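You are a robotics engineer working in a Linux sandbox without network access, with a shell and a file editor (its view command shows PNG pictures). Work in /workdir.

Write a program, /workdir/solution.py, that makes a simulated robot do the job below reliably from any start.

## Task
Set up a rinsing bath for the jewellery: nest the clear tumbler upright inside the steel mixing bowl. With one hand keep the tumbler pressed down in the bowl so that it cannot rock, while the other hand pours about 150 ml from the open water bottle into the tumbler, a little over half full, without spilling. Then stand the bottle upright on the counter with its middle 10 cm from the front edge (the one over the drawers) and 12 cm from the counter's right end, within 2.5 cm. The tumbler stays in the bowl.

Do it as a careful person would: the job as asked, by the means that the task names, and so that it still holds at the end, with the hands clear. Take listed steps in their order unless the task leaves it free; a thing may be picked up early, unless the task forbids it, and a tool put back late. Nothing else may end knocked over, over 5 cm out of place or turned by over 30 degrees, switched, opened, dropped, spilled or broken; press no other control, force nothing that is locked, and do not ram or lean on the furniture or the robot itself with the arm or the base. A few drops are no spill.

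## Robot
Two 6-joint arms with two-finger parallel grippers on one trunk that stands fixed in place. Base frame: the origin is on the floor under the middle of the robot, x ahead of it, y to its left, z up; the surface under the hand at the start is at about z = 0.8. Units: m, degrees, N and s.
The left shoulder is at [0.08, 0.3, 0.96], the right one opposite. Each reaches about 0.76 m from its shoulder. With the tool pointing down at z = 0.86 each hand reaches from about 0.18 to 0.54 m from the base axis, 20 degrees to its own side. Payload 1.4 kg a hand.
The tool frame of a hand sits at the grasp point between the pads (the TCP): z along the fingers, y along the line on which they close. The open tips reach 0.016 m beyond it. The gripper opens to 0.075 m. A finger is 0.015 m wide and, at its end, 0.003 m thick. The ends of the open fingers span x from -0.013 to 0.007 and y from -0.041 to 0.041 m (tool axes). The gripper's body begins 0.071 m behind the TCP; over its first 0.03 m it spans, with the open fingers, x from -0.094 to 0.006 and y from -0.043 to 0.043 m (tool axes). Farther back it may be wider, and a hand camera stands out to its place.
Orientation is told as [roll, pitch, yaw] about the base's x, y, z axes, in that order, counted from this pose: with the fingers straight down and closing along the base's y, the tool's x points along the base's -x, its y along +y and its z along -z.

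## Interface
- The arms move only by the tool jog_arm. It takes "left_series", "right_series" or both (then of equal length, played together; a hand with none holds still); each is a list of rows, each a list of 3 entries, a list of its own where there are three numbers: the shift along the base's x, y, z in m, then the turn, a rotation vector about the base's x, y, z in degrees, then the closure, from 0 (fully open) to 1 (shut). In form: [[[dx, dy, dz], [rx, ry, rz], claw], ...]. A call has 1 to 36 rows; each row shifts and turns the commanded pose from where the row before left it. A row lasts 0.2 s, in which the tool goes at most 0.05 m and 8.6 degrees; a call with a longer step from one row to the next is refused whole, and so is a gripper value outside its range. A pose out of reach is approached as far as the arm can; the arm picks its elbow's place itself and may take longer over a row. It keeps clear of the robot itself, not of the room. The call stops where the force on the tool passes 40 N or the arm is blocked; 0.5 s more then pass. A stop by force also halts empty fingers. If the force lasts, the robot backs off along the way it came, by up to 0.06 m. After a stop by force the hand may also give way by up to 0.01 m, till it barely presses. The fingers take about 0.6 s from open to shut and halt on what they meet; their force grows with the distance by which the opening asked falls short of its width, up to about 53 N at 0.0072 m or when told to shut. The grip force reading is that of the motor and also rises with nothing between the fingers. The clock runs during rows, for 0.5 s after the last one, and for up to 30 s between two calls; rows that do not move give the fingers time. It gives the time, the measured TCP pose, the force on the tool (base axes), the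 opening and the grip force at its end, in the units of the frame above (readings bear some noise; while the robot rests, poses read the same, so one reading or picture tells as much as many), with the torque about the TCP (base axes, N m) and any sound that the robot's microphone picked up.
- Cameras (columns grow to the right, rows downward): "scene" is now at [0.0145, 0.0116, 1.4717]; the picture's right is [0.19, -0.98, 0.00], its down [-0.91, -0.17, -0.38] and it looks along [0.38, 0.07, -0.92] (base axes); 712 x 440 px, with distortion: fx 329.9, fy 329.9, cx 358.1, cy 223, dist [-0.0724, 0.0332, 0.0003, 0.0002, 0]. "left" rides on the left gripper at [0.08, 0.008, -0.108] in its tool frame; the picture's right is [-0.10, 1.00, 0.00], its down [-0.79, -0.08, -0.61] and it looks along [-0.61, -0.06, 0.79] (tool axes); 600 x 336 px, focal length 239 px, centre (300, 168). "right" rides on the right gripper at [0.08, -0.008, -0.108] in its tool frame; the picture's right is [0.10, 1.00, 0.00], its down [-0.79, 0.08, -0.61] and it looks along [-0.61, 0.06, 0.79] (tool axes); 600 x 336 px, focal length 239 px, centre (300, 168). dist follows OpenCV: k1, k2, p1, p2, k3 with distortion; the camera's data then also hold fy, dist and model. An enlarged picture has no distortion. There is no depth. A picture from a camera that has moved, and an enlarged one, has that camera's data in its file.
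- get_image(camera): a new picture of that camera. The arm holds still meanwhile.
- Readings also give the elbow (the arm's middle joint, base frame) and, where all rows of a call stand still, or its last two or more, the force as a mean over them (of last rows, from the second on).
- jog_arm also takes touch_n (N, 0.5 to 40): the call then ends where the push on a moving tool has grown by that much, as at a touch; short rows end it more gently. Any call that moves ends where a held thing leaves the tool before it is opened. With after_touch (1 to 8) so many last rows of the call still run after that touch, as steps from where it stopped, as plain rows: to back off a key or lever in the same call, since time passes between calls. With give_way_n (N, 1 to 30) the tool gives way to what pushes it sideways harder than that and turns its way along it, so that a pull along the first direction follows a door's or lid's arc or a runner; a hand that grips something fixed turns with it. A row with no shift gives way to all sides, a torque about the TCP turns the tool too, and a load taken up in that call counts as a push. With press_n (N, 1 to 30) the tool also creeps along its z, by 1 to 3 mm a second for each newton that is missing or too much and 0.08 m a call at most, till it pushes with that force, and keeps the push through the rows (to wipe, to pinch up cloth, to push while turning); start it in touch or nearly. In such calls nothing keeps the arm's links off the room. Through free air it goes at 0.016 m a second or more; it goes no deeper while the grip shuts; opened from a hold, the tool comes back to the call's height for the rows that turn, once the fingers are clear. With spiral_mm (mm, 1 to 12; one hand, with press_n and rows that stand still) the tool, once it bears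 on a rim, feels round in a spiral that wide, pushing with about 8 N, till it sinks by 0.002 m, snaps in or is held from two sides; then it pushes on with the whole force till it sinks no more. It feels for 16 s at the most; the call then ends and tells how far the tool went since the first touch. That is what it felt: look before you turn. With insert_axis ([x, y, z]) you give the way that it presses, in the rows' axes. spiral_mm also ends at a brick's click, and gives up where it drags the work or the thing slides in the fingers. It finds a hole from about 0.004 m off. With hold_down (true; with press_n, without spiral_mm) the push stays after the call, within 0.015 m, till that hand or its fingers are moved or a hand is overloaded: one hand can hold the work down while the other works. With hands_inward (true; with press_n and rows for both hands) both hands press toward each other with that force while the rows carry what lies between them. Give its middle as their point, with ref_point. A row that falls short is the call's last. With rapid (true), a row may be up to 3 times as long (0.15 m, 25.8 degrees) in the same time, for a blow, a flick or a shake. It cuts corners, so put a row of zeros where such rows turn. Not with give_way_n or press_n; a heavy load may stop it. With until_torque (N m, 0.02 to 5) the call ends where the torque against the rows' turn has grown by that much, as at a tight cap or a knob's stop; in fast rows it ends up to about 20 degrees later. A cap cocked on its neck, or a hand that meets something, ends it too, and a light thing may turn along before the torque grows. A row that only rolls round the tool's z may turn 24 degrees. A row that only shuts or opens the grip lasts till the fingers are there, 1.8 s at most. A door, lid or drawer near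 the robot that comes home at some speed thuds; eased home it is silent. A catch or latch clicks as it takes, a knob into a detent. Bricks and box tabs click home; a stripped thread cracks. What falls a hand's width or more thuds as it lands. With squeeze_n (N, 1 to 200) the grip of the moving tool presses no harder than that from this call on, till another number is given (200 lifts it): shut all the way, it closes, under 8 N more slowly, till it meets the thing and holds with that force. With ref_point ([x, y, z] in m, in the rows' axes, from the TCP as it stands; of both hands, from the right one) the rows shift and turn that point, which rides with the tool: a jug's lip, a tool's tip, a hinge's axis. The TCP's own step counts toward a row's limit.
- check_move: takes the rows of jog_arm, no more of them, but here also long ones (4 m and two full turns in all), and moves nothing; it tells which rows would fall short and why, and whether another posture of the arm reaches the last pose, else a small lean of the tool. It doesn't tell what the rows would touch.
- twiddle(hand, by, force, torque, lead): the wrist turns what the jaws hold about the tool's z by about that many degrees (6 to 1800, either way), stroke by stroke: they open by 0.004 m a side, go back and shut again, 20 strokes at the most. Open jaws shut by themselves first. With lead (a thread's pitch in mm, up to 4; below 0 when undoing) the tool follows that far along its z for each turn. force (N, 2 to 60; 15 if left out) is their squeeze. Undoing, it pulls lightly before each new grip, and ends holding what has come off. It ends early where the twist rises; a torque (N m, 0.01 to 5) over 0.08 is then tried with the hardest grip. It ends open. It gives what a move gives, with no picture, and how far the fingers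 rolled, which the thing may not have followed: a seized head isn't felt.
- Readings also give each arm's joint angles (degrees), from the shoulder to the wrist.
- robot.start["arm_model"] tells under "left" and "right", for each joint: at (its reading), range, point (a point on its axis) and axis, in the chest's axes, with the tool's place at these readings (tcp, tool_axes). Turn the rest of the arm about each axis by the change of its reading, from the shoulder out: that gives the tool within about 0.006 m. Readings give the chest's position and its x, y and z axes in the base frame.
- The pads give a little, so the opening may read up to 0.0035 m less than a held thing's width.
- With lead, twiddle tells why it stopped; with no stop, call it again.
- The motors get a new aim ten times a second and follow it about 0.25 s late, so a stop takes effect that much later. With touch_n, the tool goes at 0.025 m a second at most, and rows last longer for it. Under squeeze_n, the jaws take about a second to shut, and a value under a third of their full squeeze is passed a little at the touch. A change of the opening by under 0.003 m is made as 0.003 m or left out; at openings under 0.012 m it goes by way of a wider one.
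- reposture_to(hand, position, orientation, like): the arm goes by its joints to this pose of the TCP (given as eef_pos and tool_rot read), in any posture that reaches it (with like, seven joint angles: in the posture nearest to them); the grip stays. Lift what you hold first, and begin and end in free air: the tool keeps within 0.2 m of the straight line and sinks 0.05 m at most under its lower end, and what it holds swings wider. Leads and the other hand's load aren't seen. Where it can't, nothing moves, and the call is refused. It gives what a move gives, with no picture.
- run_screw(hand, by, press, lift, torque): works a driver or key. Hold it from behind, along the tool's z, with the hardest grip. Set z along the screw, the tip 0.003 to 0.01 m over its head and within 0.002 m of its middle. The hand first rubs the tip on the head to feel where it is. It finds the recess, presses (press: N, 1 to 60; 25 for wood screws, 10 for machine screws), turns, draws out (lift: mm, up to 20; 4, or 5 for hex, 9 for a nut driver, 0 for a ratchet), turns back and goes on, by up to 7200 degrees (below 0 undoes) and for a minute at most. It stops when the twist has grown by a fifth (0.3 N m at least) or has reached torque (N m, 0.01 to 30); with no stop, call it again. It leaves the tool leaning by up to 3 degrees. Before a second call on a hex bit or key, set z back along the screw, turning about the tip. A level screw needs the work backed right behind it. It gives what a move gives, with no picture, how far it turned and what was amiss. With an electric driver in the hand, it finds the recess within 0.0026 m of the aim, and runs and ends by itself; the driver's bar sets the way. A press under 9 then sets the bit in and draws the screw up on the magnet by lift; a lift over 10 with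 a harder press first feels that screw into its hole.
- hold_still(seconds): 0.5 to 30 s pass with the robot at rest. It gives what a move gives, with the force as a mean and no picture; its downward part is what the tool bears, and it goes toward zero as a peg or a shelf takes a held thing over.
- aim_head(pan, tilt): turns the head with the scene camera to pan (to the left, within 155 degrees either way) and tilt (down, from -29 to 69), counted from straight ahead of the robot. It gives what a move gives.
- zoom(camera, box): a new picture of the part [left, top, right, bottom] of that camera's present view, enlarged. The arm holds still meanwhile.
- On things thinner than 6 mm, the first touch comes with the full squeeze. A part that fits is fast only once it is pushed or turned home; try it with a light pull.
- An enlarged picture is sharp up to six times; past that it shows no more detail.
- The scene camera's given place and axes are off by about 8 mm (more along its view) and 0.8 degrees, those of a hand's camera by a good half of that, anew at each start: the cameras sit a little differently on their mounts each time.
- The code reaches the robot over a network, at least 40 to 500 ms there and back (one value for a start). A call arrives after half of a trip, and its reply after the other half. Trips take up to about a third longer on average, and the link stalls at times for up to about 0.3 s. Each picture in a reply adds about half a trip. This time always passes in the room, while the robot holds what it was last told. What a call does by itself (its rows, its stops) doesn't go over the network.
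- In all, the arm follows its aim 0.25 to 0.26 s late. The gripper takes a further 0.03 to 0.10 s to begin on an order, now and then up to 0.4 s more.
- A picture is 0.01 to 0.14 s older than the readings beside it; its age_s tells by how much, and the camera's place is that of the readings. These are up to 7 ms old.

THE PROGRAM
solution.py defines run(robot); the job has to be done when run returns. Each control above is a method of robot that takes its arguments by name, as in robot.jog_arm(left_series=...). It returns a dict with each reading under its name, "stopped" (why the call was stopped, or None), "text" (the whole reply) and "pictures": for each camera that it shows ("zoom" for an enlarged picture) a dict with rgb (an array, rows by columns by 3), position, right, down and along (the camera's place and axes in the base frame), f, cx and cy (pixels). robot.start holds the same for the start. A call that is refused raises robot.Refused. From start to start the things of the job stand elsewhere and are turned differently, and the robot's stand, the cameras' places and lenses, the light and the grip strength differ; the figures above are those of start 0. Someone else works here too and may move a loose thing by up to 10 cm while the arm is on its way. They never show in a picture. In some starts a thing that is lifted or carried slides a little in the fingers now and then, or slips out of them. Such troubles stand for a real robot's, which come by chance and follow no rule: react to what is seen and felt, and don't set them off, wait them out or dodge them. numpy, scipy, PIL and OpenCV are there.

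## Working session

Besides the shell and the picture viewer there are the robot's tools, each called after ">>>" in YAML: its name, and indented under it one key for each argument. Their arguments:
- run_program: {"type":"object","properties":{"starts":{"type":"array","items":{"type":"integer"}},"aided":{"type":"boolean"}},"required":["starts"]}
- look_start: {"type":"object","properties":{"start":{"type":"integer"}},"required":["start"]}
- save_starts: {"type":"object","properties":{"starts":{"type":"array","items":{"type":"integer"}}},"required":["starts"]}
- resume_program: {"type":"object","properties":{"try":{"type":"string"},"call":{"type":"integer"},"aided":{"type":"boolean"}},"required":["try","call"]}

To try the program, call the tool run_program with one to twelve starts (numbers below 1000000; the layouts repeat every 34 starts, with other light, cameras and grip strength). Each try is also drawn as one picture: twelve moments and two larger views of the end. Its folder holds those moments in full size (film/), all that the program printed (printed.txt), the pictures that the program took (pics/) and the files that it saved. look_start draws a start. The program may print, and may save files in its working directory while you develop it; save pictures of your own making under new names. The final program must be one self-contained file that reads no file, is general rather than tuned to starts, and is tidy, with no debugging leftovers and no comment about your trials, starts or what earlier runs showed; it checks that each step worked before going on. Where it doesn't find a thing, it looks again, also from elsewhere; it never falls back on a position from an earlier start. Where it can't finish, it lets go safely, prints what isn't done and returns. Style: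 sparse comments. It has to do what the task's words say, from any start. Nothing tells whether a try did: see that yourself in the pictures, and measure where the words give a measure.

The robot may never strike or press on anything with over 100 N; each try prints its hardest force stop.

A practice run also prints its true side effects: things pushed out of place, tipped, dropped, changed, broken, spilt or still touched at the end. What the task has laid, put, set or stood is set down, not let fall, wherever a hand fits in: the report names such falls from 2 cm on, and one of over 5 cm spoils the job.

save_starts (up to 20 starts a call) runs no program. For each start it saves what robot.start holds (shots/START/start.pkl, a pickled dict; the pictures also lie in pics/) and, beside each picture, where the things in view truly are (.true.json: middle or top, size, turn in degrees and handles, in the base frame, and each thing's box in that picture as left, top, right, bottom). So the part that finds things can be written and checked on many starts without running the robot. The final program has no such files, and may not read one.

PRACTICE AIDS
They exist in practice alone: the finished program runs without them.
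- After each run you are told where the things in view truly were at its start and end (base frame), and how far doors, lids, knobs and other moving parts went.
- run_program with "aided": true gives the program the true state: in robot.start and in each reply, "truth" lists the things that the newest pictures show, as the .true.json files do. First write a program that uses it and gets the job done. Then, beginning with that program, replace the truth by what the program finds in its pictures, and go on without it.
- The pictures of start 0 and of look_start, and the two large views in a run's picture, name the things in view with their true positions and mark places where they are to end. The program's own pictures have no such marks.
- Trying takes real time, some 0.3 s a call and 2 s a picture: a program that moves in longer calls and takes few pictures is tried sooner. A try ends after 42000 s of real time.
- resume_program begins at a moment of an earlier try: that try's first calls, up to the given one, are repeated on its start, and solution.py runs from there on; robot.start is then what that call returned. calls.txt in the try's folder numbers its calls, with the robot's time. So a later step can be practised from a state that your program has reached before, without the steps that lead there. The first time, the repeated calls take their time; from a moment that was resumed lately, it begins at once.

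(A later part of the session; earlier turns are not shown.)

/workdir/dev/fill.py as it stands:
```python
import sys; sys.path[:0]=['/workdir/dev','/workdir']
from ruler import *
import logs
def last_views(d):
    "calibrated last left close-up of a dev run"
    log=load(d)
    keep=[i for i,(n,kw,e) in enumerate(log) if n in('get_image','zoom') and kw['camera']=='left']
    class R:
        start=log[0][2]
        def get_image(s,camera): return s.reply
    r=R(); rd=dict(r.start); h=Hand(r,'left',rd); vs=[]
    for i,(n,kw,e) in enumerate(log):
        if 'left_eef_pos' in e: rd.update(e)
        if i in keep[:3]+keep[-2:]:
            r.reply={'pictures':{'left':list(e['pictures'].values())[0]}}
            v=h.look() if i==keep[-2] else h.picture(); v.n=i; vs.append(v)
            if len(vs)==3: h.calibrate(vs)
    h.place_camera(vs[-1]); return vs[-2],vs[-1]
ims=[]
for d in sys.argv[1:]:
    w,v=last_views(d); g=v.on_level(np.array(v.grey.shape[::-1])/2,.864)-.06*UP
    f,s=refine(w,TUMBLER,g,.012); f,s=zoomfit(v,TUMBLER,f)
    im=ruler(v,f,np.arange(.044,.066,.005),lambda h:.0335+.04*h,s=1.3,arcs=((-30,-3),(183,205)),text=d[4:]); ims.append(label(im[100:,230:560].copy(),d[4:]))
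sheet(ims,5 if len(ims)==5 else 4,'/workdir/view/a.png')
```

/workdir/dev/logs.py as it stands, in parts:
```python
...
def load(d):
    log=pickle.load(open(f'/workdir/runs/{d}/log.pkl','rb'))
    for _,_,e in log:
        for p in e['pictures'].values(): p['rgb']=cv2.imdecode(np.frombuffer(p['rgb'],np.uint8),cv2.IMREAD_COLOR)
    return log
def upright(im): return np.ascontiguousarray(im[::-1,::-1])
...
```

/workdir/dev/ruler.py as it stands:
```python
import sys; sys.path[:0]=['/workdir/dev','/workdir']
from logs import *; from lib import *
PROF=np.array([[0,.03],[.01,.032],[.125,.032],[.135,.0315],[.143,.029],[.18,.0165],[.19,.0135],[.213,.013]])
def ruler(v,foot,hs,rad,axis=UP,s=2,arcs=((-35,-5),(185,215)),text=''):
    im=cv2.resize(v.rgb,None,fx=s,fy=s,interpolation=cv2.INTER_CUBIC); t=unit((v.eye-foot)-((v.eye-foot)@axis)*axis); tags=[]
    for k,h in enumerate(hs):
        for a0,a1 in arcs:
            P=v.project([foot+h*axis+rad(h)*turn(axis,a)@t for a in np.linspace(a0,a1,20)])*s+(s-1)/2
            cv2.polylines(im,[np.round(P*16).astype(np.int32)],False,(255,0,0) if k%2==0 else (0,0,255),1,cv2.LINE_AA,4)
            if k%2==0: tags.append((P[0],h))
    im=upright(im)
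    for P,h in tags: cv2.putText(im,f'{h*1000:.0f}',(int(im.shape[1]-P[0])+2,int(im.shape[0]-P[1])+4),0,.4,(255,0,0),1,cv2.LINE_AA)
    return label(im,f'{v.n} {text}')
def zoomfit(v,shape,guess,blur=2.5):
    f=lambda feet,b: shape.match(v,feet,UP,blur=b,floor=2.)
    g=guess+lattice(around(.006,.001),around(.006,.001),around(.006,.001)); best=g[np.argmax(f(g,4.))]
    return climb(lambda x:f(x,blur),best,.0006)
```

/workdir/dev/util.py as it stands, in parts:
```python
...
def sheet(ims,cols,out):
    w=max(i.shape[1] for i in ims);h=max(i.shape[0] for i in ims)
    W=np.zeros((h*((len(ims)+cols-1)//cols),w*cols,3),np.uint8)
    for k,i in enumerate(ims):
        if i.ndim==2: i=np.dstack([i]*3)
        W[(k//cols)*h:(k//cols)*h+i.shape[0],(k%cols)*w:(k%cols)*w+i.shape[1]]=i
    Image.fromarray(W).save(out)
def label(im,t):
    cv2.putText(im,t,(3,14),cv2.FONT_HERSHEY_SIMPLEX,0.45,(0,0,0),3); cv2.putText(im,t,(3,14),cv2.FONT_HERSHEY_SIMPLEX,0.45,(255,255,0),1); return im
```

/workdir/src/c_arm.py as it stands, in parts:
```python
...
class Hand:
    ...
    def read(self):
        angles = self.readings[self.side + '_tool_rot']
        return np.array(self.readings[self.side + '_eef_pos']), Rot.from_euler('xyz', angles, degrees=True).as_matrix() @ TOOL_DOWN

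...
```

```bash
cd /workdir; cat runs/015_start1020/notes.txt | grep -v swept | tail -32; echo ======; grep -h swept runs/015_*/notes.txt | awk '{print $3}' | sort -n | tail -8 | tr '\n' ' '; echo; for s in 1023 1024 1026 1027 1028 1029 1030 1031 1032 1033 1036; do echo "== $s"; grep -E "POURED|RETRY|top |held|label|weigh|taken" runs/015_start$s/notes.txt | cut -c1-110; done
```

```text
18 confirm 0.80 0.50 -1.75 -0.50 tumbler@[433,176,799]
19       go 0.00 1.38 0.32
20       go 0.00 0.85 0.16
21 pinched 7.40 tumbler@[433,176,799]
23 heft 2.74 7.40
24       go 0.00 1.79 0.32
26 again 0.64 bowl@[433,13,789]
27       go 0.00 2.18 0.25
28 confirm 0.75 -8.50 3.50 11.2 bowl@[425,16,800]
30       go 1.00 0.90 0.17
30 over  tumbler@[425,16,816]
31 seated -0.20 1.95 -1.30 tumbler@[425,16,804]
37 again 0.80 tumbler@[428,17,804]
37 confirm 0.70 0.75 1.25 2.75 bowl@[426,18,803]
37 nested 2.00 -0.50 1.75
40       go 0.00 1.44 0.30
41 confirm 0.72 -0.75 -0.25 -1.25 tumbler@[427,17,803]
42       go 0.00 1.00 0.08
43       go 0.00 1.31 0.27
44 pinched 7.80 tumbler@[427,17,803]
45 pressed -0.92 0.09 -2.07 -0.10 0.91 0.50 -0.20 -0.50 7.90 tumbler@[427,17,803]
47 again 0.51 bottle@[382,-202,802]
47 corner  corner@[360,-402,800]
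49       go 0.00 2.78 0.58
50 confirm 0.35 -3.25 4.00 10.2 bottle@[378,-198,812]
50 RETRY the bottle is not where it was seen 
51 RETRY the right hand cannot reach its place 
52 RETRY the right hand cannot reach its place 
52 RETRY the right hand cannot reach its place 
52 RETRY the right hand cannot reach its place 
52 RETRY the right hand cannot reach its place 
52 RETRY the right hand cannot reach its place 
======
3.78 3.78 3.98 4.51 5.86 7.28 54.1 79.0 
== 1023
61 taken 61.6 5.50 bottle@[438,-151,824]
65     label 0.98 -0.25 -0.25 -0.25
77     weigh 5.32 5.18
77 POURED 0.00
88     label 0.95 -0.12 -0.50 -0.50
90     label 0.91 -0.12 -0.38 -0.50
92 top 80.0 79.9 2.20 -0.70 4.50 seen-rim [-4,-26,31] seen-guess [-16,3,-9]
94     label 0.86 0.13 -0.38 -0.75
94 held 80.1 80.0 tumbler@[542,31,810]
97     label 0.97 0.50 0.25 -1.00
109     weigh 4.07 3.96
109 POURED 119.9
115     label 0.95 -0.25 -0.38 -0.25
117     label 0.89 0.38 -0.12 -1.25
119 top 81.4 81.6 0.50 -0.30 4.40 seen-rim [-6,-25,33] seen-guess [-17,5,-9]
121     label 0.87 0.13 -0.25 -0.75
121 held 81.6 81.4 tumbler@[542,31,810]
124     label 0.97 0.25 0.00 -0.75
136     weigh 3.81 3.74
136 POURED 143.3
137     label 0.97 0.63 0.38 -1.00
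142     label 0.95 -0.12 0.00 -0.25
== 1024
18 RETRY the tumbler is not where it was seen 
76 taken 59.8 5.28 bottle@[481,-230,823]
77 RETRY the right hand was stopped: stopped in row 4 (right hand): the held thing left the tool; the commande
94 taken 60.9 5.33 bottle@[469,-234,817]
99     label 0.97 -0.87 -1.12 0.50
111     weigh 5.13 5.01
111 POURED 0.00
120     label 0.93 -0.87 -1.25 0.25
122     label 0.91 -1.50 -2.00 1.00
124 top 80.0 79.7 -0.10 0.50 0.10 None
126     label 0.84 -1.75 -2.38 1.50
126 held 79.7 80.9 tumbler@[486,29,803]
129     label 0.93 -2.25 -2.88 -0.75
142     weigh 4.23 4.05
142 POURED 90.5
148     label 0.86 -4.12 -5.75 0.25
151     label 0.84 -1.87 -4.25 -3.00
154 top 83.6 83.8 0.10 0.10 1.00 None
156     label 0.76 -3.37 -5.75 -1.25
156 held 83.8 83.6 tumbler@[486,29,803]
159     label 0.88 -4.00 -5.38 0.00
172     weigh 3.18 2.99
172 POURED 192.5
173     label 0.84 -4.50 -8.00 -0.25
177     label 0.85 -5.50 -9.13 1.00
198 taken 59.5 3.31 bottle@[511,-233,838]
199     label 0.99 0.25 0.12 -0.50
201     label 0.99 0.25 0.12 -0.50
== 1026
60 taken 60.6 5.54 bottle@[470,-169,812]
67     label 0.94 0.63 0.62 -2.25
79     weigh 5.39 5.35
79 POURED 0.00
87     label 0.94 0.50 0.12 -2.00
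89     label 0.92 0.63 0.12 -2.25
91 top 80.0 79.8 -0.20 0.90 9.10 seen-rim [-1,-19,28] seen-guess [-2,5,-9]
93     label 0.88 0.75 0.25 -2.50
93 held 79.8 80.0 tumbler@[520,29,799]
96     label 0.93 0.00 0.00 -1.50
108     weigh 4.44 4.35
108 POURED 94.9
114     label 0.94 0.38 0.00 -1.75
116     label 0.90 0.88 0.38 -2.75
119 top 82.5 82.2 0.00 -0.10 8.50 None
121     label 0.85 0.00 0.50 -2.25
121 held 82.2 82.5 tumbler@[520,29,799]
124     label 0.92 0.38 0.00 -1.75
136     weigh 3.60 3.55
136 POURED 174.3
137     label 0.93 0.75 0.38 -2.25
142     label 0.97 0.13 0.00 -1.50
== 1027
61 taken 61.0 5.69 bottle@[538,-259,807]
66     label 0.96 0.63 0.50 -3.00
79     weigh 5.51 5.36
79 POURED 0.00
88     label 0.94 0.38 0.00 -2.75
90     label 0.92 0.25 0.00 -2.50
92 top 80.0 79.7 0.80 0.20 8.70 seen-rim [6,-36,36] seen-guess [-5,-2,2]
94     label 0.89 0.13 -0.38 -2.50
94 held 79.7 80.0 tumbler@[542,44,808]
97     label 0.95 0.13 0.00 -2.25
109     weigh 4.26 4.09
109 POURED 122.3
115     label 0.93 0.13 0.00 -2.25
117     label 0.90 0.25 -0.25 -2.50
119 top 81.3 80.9 0.80 -0.40 8.40 seen-rim [2,-27,33] seen-guess [-9,8,-2]
121     label 0.88 0.25 0.00 -2.50
121 held 80.9 81.3 tumbler@[542,44,808]
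124     label 0.95 0.13 0.12 -2.25
136     weigh 3.89 3.70
136 POURED 159.7
137     label 0.95 0.00 0.00 -2.00
144     label 0.98 -0.87 -0.75 -1.00
== 1028
59 taken 60.0 5.26 bottle@[494,-303,806]
64     label 0.94 0.38 -0.12 -1.25
76     weigh 5.48 5.40
76 POURED 0.00
87     label 0.92 -0.12 -0.12 -0.75
89     label 0.92 -1.12 -1.62 0.50
91 top 80.0 79.6 0.50 0.10 8.70 seen-rim [1,-16,32] seen-guess [-13,7,5]
93     label 0.91 -0.62 -1.25 -0.25
93 held 79.6 80.0 tumbler@[538,-41,811]
96     label 0.93 0.13 0.00 -1.00
108     weigh 4.56 4.25
108 POURED 100.2
114     label 0.94 -1.25 -1.62 0.75
116     label 0.91 -0.25 -1.00 -0.75
118 top 82.3 82.3 1.10 -0.50 8.50 None
120     label 0.89 -0.25 -1.00 -0.75
120 held 82.3 82.3 tumbler@[538,-41,811]
123     label 0.94 -0.12 -0.25 -0.75
135     weigh 4.02 3.72
135 POURED 152.5
136     label 0.93 0.25 0.12 -1.25
141     label 0.98 -0.37 -0.25 -0.50
== 1029
61 taken 58.3 1.68 bottle@[521,-251,857]
65     label 0.51 -48.0 0.38 6.25
65 RETRY the bottle has slid too far in the fingers 
66     label 0.51 -48.0 0.38 6.25
71     label 0.52 -47.0 1.00 4.00
99 taken 60.5 5.61 bottle@[505,-280,824]
103     label 0.93 0.00 -0.12 -0.50
115     weigh 5.17 5.15
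115 POURED 0.00
130     label 0.81 -4.12 0.50 -4.50
133     label 0.81 -3.62 0.88 -5.25
135 top 80.0 79.6 -0.20 -0.50 7.80 seen-rim [3,-13,28] seen-guess [-9,-7,-2]
137     label 0.79 -5.62 2.00 -7.25
137 held 79.6 78.3 tumbler@[537,-83,814]
140     label 0.83 -6.12 1.88 -6.25
153     weigh 4.58 4.50
153 POURED 60.4
159     label 0.77 -8.00 3.38 -11.0
159 RETRY the bottle has slid too far in the fingers 
161     label 0.80 -8.00 3.75 -11.0
165     label 0.77 -14.6 4.88 -12.5
187 taken 59.6 4.64 bottle@[537,-275,827]
188 RETRY the right hand was stopped: stopped in row 8 (right hand): the held thing left the tool; the command
207 taken 60.7 5.02 bottle@[548,-258,827]
209     label 0.94 -0.25 -0.12 -1.00
221     weigh 4.66 4.42
221 POURED 59.9
231     label 0.93 0.13 0.25 -1.75
233     label 0.94 0.00 0.12 -1.75
235 top 80.2 80.0 -0.20 0.70 0.20 seen-rim [-2,-17,27] seen-guess [-13,-6,2]
237     label 0.93 0.00 0.38 -1.75
237 held 80.0 80.2 tumbler@[537,-83,814]
240     label 0.94 -0.50 -0.12 -1.00
252     weigh 4.63 4.45
252 POURED 60.4
259     label 0.87 0.00 -0.12 -4.00
262     label 0.86 0.63 0.38 -5.00
264 top 83.5 83.6 -0.90 0.90 1.50 seen-rim [6,-12,24] seen-guess [-9,-5,-2]
266     label 0.81 -0.12 -0.12 -3.75
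266 held 83.6 83.5 tumbler@[537,-83,814]
269     label 0.87 -0.12 -0.12 -3.75
281     weigh 3.71 3.50
281 POURED 150.7
282     label 0.83 -8.50 -2.12 -4.00
287     label 0.82 -8.37 -2.25 -4.00
300 RETRY the tumbler is not where it was seen 
== 1030
60 taken 59.8 5.73 bottle@[472,-217,809]
65     label 0.94 -0.25 -0.38 0.00
77     weigh 5.46 5.47
77 POURED 0.00
86     label 0.95 0.38 0.00 -0.75
88     label 0.91 0.25 -0.50 -0.75
90 top 80.0 79.7 0.50 0.80 9.70 seen-rim [9,-35,36] seen-guess [-6,-14,13]
92     label 0.89 0.13 -0.38 -0.75
92 held 79.7 80.0 tumbler@[522,100,815]
95     label 0.94 -0.25 -0.50 0.00
107     weigh 4.41 4.47
107 POURED 99.7
114     label 0.95 0.00 -0.25 -0.50
116     label 0.91 0.38 -0.12 -1.00
118 top 82.3 82.3 0.30 0.00 9.00 None
120     label 0.89 0.00 -0.38 -0.50
120 held 82.3 82.3 tumbler@[522,100,815]
123     label 0.93 -0.50 -0.88 0.25
135     weigh 3.82 3.92
135 POURED 154.6
136     label 0.93 0.00 -0.25 -0.50
143     label 0.98 0.25 -0.25 -0.75
== 1031
23 RETRY the left hand was stopped: stopped in row 5 (left hand): the held thing left the tool; the commanded 
34 RETRY the tumbler is not where it was seen 
95 taken 57.6 1.76 bottle@[515,-199,854]
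101     label 0.41 -27.7 12.5 1.00
101 RETRY the bottle has slid too far in the fingers 
102     label 0.41 -27.9 12.5 1.25
108     label 0.39 -31.2 10.3 9.50
131 RETRY the bottle is not to be seen 
145 RETRY the bottle is not to be seen 
159 RETRY the bottle is not to be seen 
173 RETRY the bottle is not to be seen 
187 RETRY the bottle is not to be seen 
== 1032
61 taken 61.2 5.53 bottle@[439,-231,821]
66     label 0.97 1.00 0.75 -2.25
78     weigh 5.40 5.31
78 POURED 0.00
87     label 0.84 -1.00 -0.88 -2.50
89     label 0.84 -3.50 -3.50 0.50
92 top 80.0 79.6 0.00 0.40 7.90 seen-rim [-2,-17,32] seen-guess [5,11,-12]
94     label 0.80 -4.12 -4.25 1.25
94 held 79.6 80.0 tumbler@[525,34,800]
97     label 0.88 -2.62 -2.75 -0.50
109     weigh 4.46 4.35
109 POURED 92.2
115     label 0.82 -6.00 -5.75 2.00
118     label 0.81 -4.25 -4.38 0.00
120 top 82.6 82.7 0.60 -0.20 9.00 seen-rim [-3,-17,31] seen-guess [3,13,-11]
122     label 0.75 -5.12 -5.13 1.00
122 held 82.7 82.6 tumbler@[525,34,800]
125     label 0.85 -3.87 -3.50 -0.25
138     weigh 4.04 3.94
138 POURED 132.1
144     label 0.81 -5.50 -2.75 -5.25
147     label 0.76 -4.75 -2.25 -6.50
149 top 83.4 83.7 0.10 -0.20 8.20 None
151     label 0.76 -6.12 -3.25 -4.50
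151 held 83.7 83.4 tumbler@[525,34,800]
154     label 0.81 -5.75 -3.00 -4.75
166     weigh 3.64 3.51
166 POURED 172.5
167     label 0.81 -5.12 -2.12 -5.75
171     label 0.75 -10.7 -0.88 -8.75
== 1033
58 taken 60.0 2.99 bottle@[456,-263,841]
63     label 0.83 -28.2 -26.0 14.2
63 RETRY the bottle has slid too far in the fingers 
64     label 0.83 -28.4 -26.3 14.5
68     label 0.81 -28.0 -26.0 14.0
89 taken 61.6 5.45 bottle@[490,-278,817]
93     label 0.94 -0.25 -0.38 -1.00
105     weigh 5.48 5.30
105 POURED 0.00
111     label 0.79 -3.62 -3.00 1.25
114     label 0.78 -5.12 -4.87 3.00
116 top 80.0 79.7 0.20 -0.20 9.10 seen-rim [-2,-16,30] seen-guess [-5,9,-1]
118     label 0.74 -4.12 -3.75 1.75
118 held 79.7 80.0 tumbler@[524,-29,809]
121     label 0.78 -5.00 -3.50 1.75
133     weigh 4.66 4.48
133 POURED 79.5
142     label 0.67 -16.7 -2.25 -3.00
145     label 0.60 -17.4 -0.75 -6.75
148 top 82.6 82.8 0.60 0.40 8.90 None
150     label 0.57 -17.0 -1.00 -7.50
150 held 82.9 82.6 tumbler@[524,-29,809]
153     label 0.68 -16.7 0.75 -7.00
153 RETRY the bottle has slid too far in the fingers 
154     label 0.68 -16.7 0.75 -7.00
158     label 0.64 -16.6 0.62 -7.75
179 taken 59.8 3.82 bottle@[508,-278,832]
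183     label 0.93 0.13 0.00 -0.25
195     weigh 3.79 3.73
195 POURED 158.3
196     label 0.92 -2.12 0.25 -0.75
200     label 0.97 -4.62 0.00 -1.25
== 1036
18 RETRY the tumbler is not where it was seen 
76 taken 60.7 5.59 bottle@[449,-280,818]
80     label 0.97 -1.00 -1.13 0.50
92     weigh 5.49 5.33
92 POURED 0.00
102     label 0.95 -0.62 -1.00 0.00
104     label 0.92 -0.25 -0.75 -0.50
106 top 80.0 79.8 -0.60 0.40 8.80 seen-rim [-2,-20,31] seen-guess [-12,11,-10]
108     label 0.90 0.25 -0.38 -1.00
108 held 79.8 80.0 tumbler@[497,-64,802]
111     label 0.96 -0.37 -0.75 -0.25
123     weigh 4.36 4.09
123 POURED 115.0
129     label 0.95 -0.12 -0.75 -0.50
131     label 0.90 0.38 -0.12 -1.25
133 top 81.6 81.5 -0.20 0.40 8.20 seen-rim [0,-26,35] seen-guess [-10,6,-9]
135     label 0.89 0.38 -0.38 -1.25
135 held 81.5 81.6 tumbler@[497,-64,802]
138     label 0.96 -0.75 -0.75 0.25
150     weigh 4.01 3.80
150 POURED 146.1
151     label 0.96 -0.25 -0.38 -0.25
155     label 0.96 0.50 0.50 -1.00
```

```bash
cd /workdir; python dev/fill.py 015_start1023 015_start1024 015_start1026 015_start1027 015_start1028 015_start1029 015_start1030 015_start1032 015_start1033 015_start1036
```

```text
(no output)
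```

View /workdir/view/a.png

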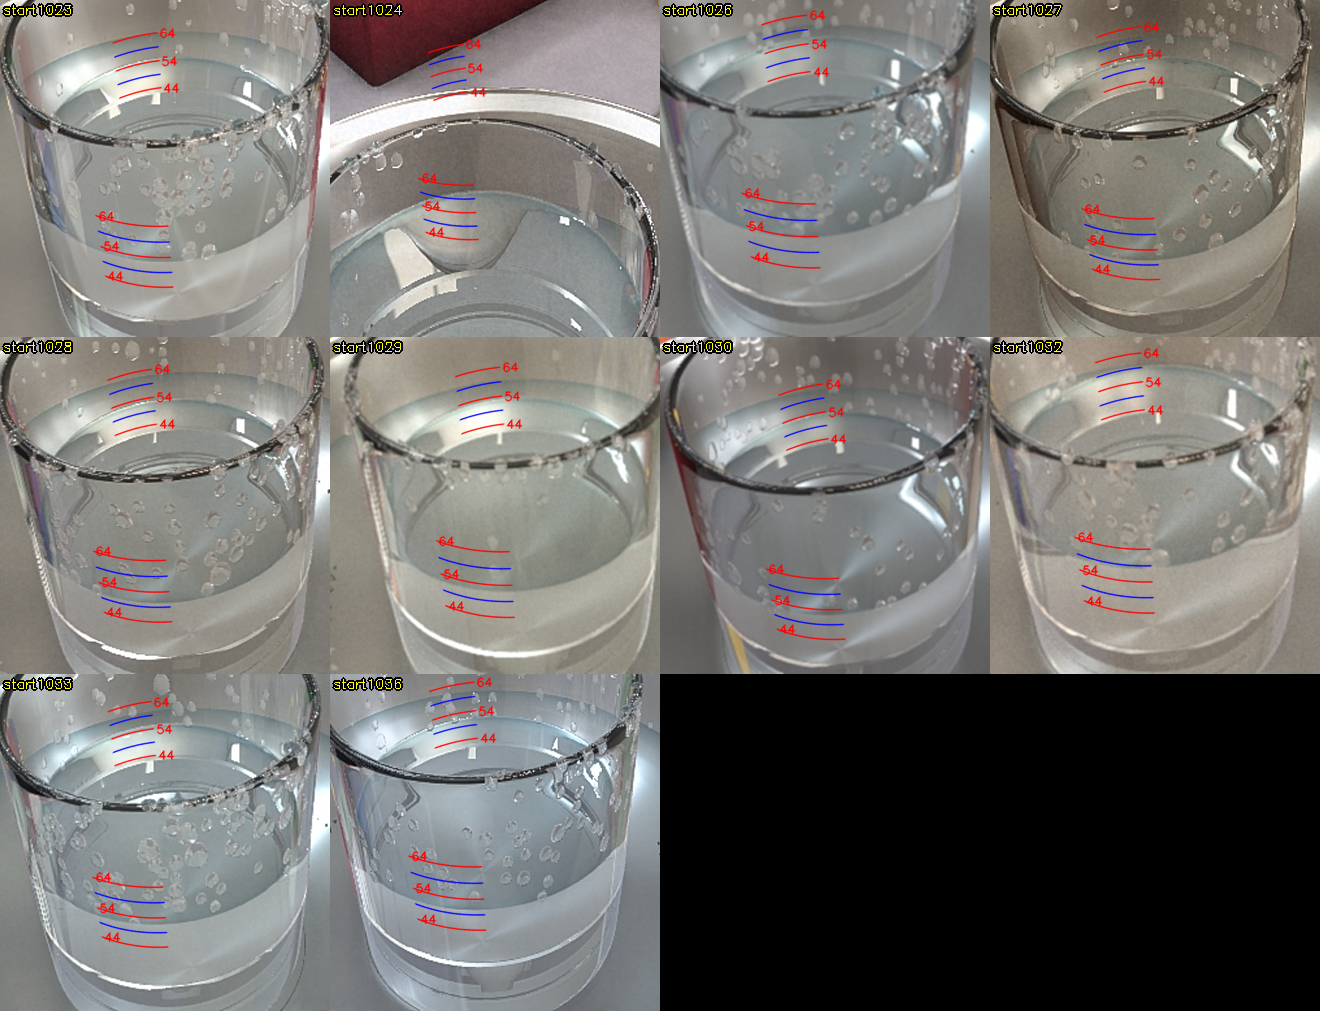

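```bash
cd /workdir; python - <<'E'
import sys; sys.path[:0]=['/workdir/dev']
from logs import *
ims=[]
for d in ('015_start1026','015_start1032','015_start1024','015_start1023'):
    log=load(d); L=[i for i,(n,kw,e) in enumerate(log) if n in('get_image','zoom') and kw['camera']=='left']
    notes=open(f'runs/{d}/notes.txt').read().split('\n'); n=[int(l.split()[0]) for l in notes if ' nested ' in l][0]
    for i in (n,L[-2],L[-1]):
        im=upright(list(log[i][2]['pictures'].values())[0]['rgb'])
        if log[i][0]!='zoom': im=cv2.resize(im[120:336,150:450],None,fx=2,fy=2,interpolation=cv2.INTER_CUBIC)
        else: im=cv2.resize(im,(600,int(600*im.shape[0]/im.shape[1])))
        c=np.zeros((432,600,3),np.uint8); c[:im.shape[0],:im.shape[1]]=im[:432,:600]
        ims.append(label(c,f'{d[4:]} {i}'))
sheet(ims,3,'/workdir/view/a.png')
E
```

```text
(no output)
```

View /workdir/view/a.png

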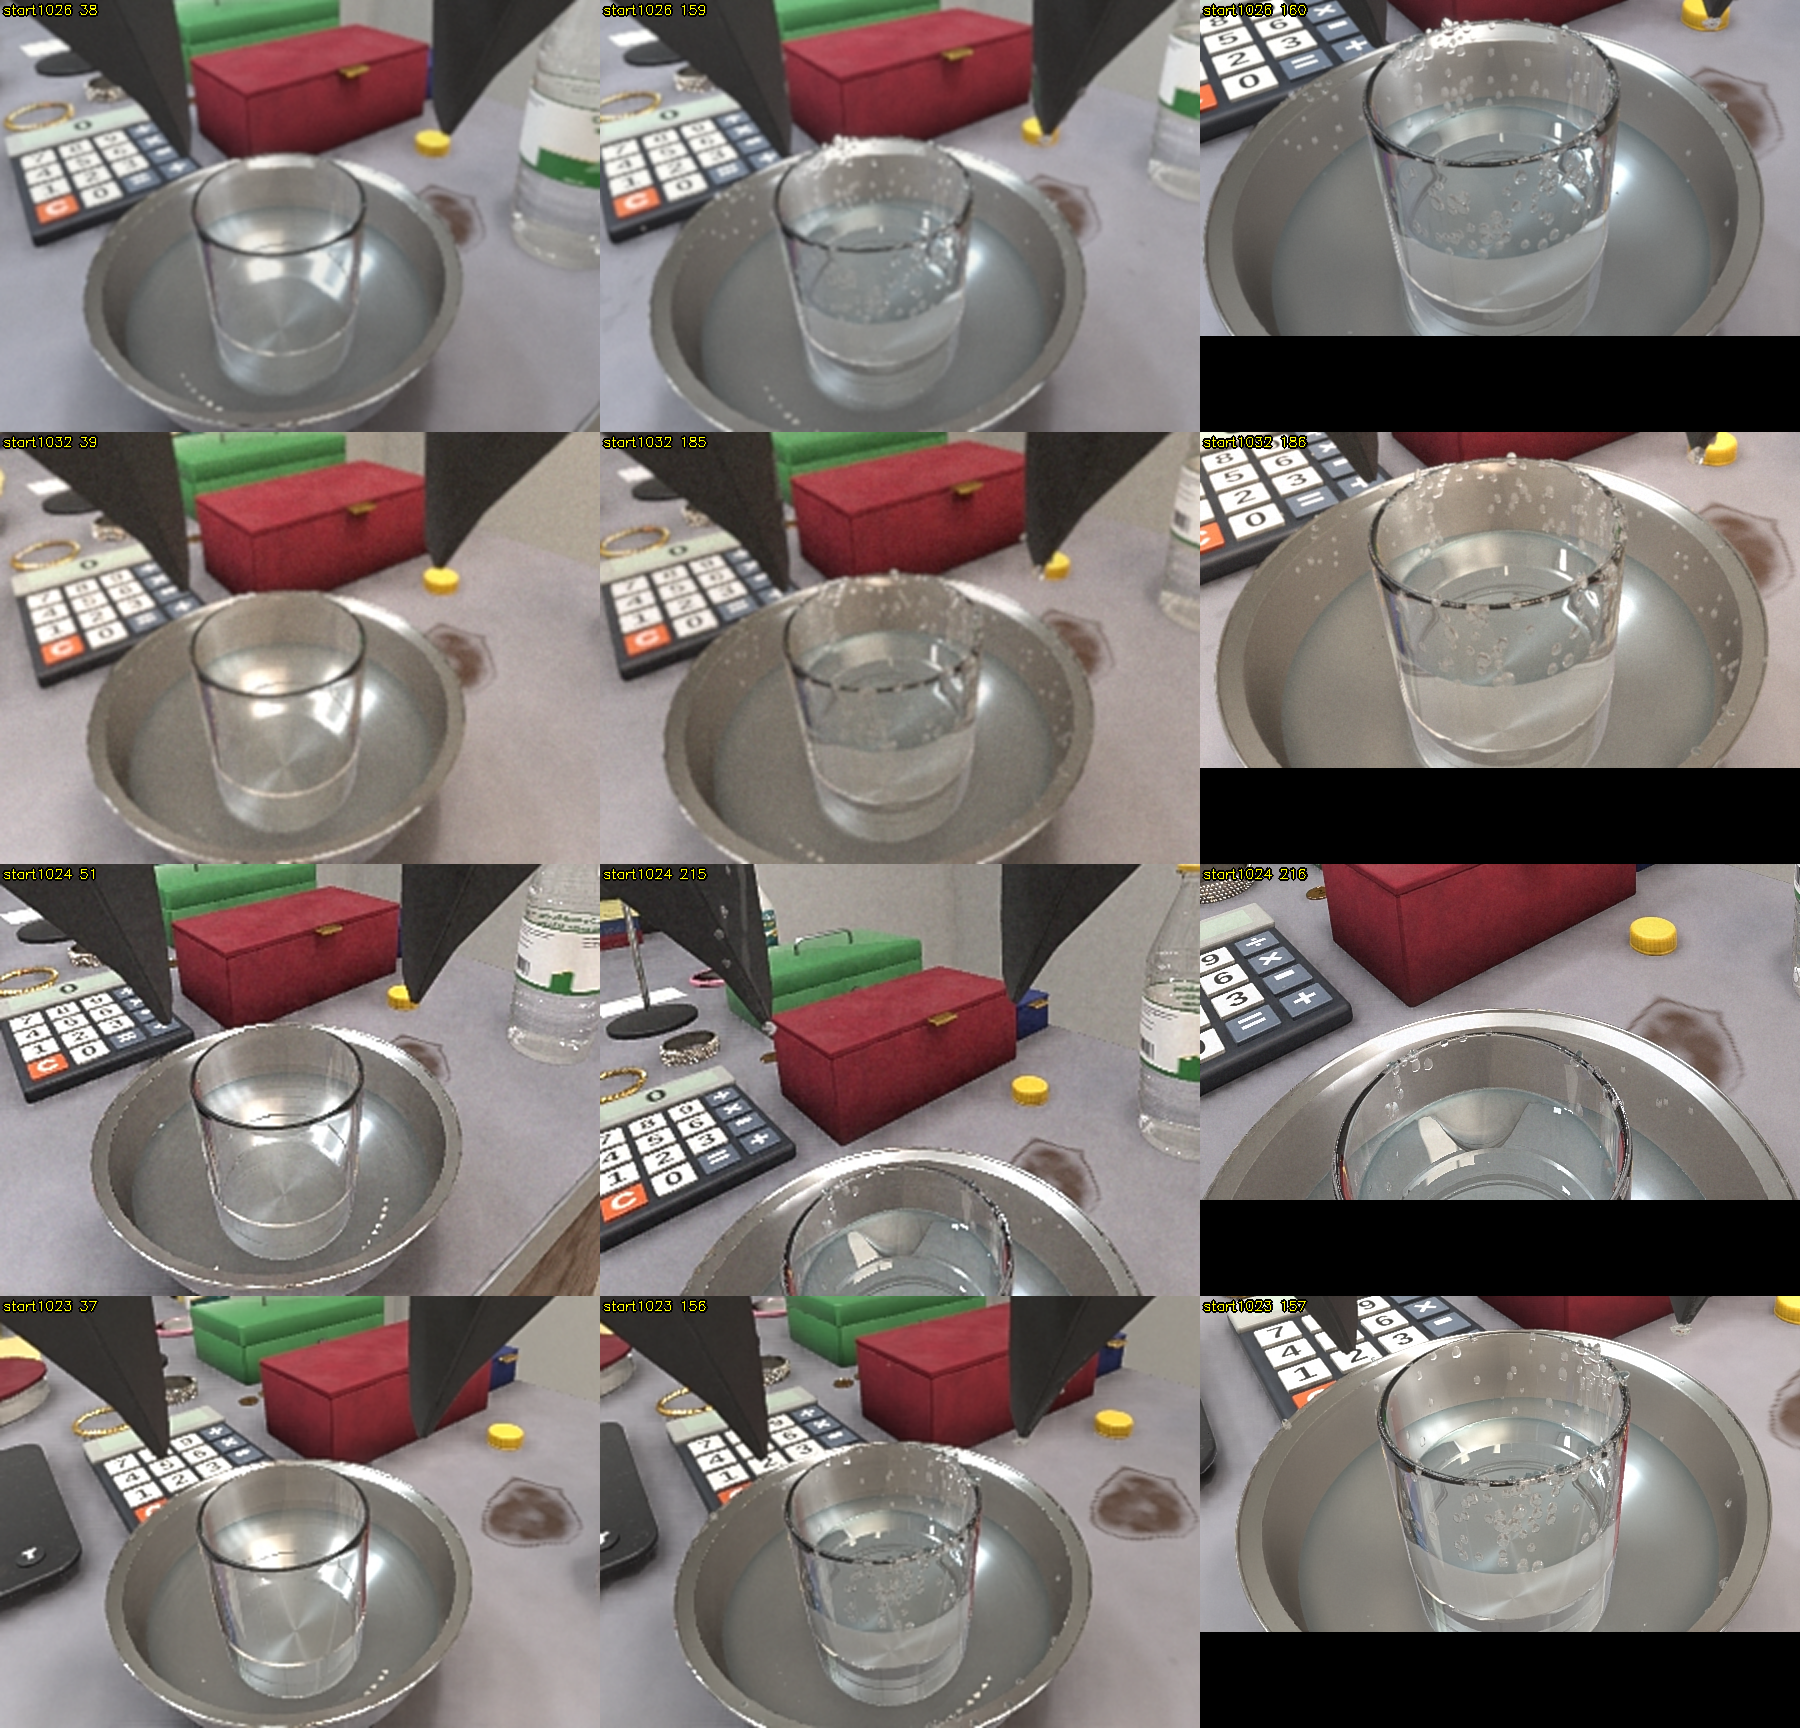

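```bash
cd /workdir; for d in runs/0*; do echo -n "$d: "; grep -oE "SQUEEZE[^=]*= .*|squeeze_n=[0-9]+" $d/solution.py | head -2 | tr '\n' ' '; echo; done | awk -F'_start' '!s[$1]++'; cat > dev/tr.py <<'E'
import sys; sys.path[:0]=['/workdir/dev']
from logs import *
d,side,a,b=sys.argv[1],sys.argv[2],int(sys.argv[3]),int(sys.argv[4])
log=load(d)
for i in range(a,min(b+1,len(log))):
    n,kw,e=log[i]
    if n in('get_image','zoom'): print(i,n,kw['camera']); continue
    k=[k for k in kw if k.endswith('series')]
    print(i,k[0][:1] if k else n,len(kw[k[0]]) if k else '',e['t'],e[side+'_eef_pos'],e[side+'_tool_rot'],e[side+'_gripper_width'],e[side+'_finger_force'],e[side+'_ft_force'],(e['stopped'] or '')[:60])
E
python dev/tr.py 015_start1031 right 90 118; python dev/logs.py 015_start1031 3 94 101 108 116 119 122
```

```text
runs/003_start5: 
runs/004_start5: 
runs/005_start5: squeeze_n=30 squeeze_n=20 
runs/006_start5: 
runs/007_start5: 
runs/008_start14: 
runs/009_start14: 
runs/010_start14: squeeze_n=30 squeeze_n=20 
runs/011_start1: squeeze_n=30 squeeze_n=20 
runs/012_start14: squeeze_n=30 squeeze_n=30 
runs/013_start24: squeeze_n=30 squeeze_n=30 
runs/014_start15: SQUEEZE = 0.08, 72, 30 
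runs/015_start1020: SQUEEZE, SKIM = 0.08, 72, 30, 0.025 
90 r 3 173.0 [0.5027, -0.2027, 0.8829] [9.6, -71.4, 3.3] 0.075 0.1 [2.9, 0.7, -2.9] 
91 r 3 174.3 [0.5033, -0.202, 0.8873] [9.4, -72.4, 3.5] 0.075 0.0 [2.3, 0.2, -1.7] 
92 r 3 175.5 [0.5018, -0.2033, 0.8839] [8.6, -71.5, 3.9] 0.075 0.0 [0.4, 0.8, -1.6] 
93 r 3 177.3 [0.5018, -0.2037, 0.8839] [8.6, -71.5, 3.8] 0.06 28.6 [1.9, -0.1, -0.7] 
94 get_image right
95 r 13 181.2 [0.5141, -0.2006, 0.9324] [12.3, -76.5, 0.2] 0.0576 27.3 [0.1, -0.3, -0.9] 
96 r 6 183.1 [0.5208, -0.1998, 0.9325] [20.6, -81.6, -7.9] 0.0576 27.1 [-2.3, -0.2, 4.9] 
97 r 17 187.1 [0.5905, -0.1426, 0.9084] [14.5, -71.4, 32.8] 0.0576 27.3 [-7.5, 2.4, 0.8] 
98 r 8 189.3 [0.5853, -0.1615, 0.9037] [11.6, -66.7, 33.5] 0.0576 27.5 [0.1, 0.4, -1.6] 
99 r 5 190.9 [0.5941, -0.1501, 0.9396] [8.5, -71.4, 37.2] 0.0576 27.4 [2.6, -0.6, -6.8] 
100 r 3 192.1 [0.593, -0.152, 0.9369] [8.4, -71.4, 37.2] 0.0576 26.7 [5.5, 1.2, -5.4] 
101 get_image right
102 get_image right
103 r 3 195.1 [0.5931, -0.1525, 0.9367] [8.4, -71.3, 37.1] 0.0576 26.9 [1.9, 0.6, -5.7] 
104 r 21 199.9 [0.5348, -0.2791, 0.929] [8.8, -71.2, -5.8] 0.0576 27.2 [4.9, 0.0, -5.7] 
105 r 4 201.4 [0.5361, -0.2802, 0.9347] [9.2, -72.2, -6.8] 0.0576 26.5 [3.4, -1.0, -7.2] 
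106 r 3 202.6 [0.5361, -0.2801, 0.9346] [9.1, -72.2, -6.8] 0.0576 27.4 [3.2, 0.6, -5.8] 
107 r 3 203.8 [0.5376, -0.2808, 0.9375] [8.5, -73.1, -6.1] 0.0576 27.7 [0.8, 0.9, -4.9] 
108 get_image right
109 r 4 206.5 [0.5327, -0.28, 0.9202] [14.8, -78.8, -12.2] 0.0576 27.1 [-0.2, 0.3, -1.5] 
110 r 3 207.7 [0.5341, -0.2804, 0.9237] [16.3, -79.9, -13.8] 0.0576 27.3 [0.7, 0.8, -2.4] 
111 r 3 208.9 [0.5327, -0.2798, 0.9251] [16.1, -80.3, -13.4] 0.0576 27.2 [3.5, 0.5, -7.5] 
112 r 3 210.2 [0.5352, -0.2807, 0.9276] [16.8, -80.7, -14.3] 0.0576 27.3 [-1.7, 0.6, -6.3] 
113 r 21 215.1 [0.5387, -0.2806, 0.9184] [17.5, -81.8, -14.6] 0.0576 27.6 [-0.7, 1.0, 2.7] 
114 r 3 216.5 [0.5385, -0.2809, 0.9177] [17.4, -81.7, -14.5] 0.0747 0.0 [-0.8, -0.3, 2.4] 
115 r 12 219.5 [0.4708, -0.2842, 0.9364] [17.3, -81.8, -14.5] 0.0747 0.1 [3.0, 1.1, -2.7] 
116 r 12 222.5 [0.473, -0.2835, 1.0695] [17.2, -81.6, -14.4] 0.0747 0.1 [-1.0, -1.0, -3.8] 
117 r 36 230.3 [0.2717, -0.2927, 1.0701] [1.5, -18.0, -0.6] 0.0747 0.1 [-1.3, -0.2, -3.2] 
118 r 1 231.1 [0.2718, -0.2926, 1.0701] [1.5, -18.0, -0.6] 0.0747 0.0 [-0.7, -0.6, -1.7] 
```

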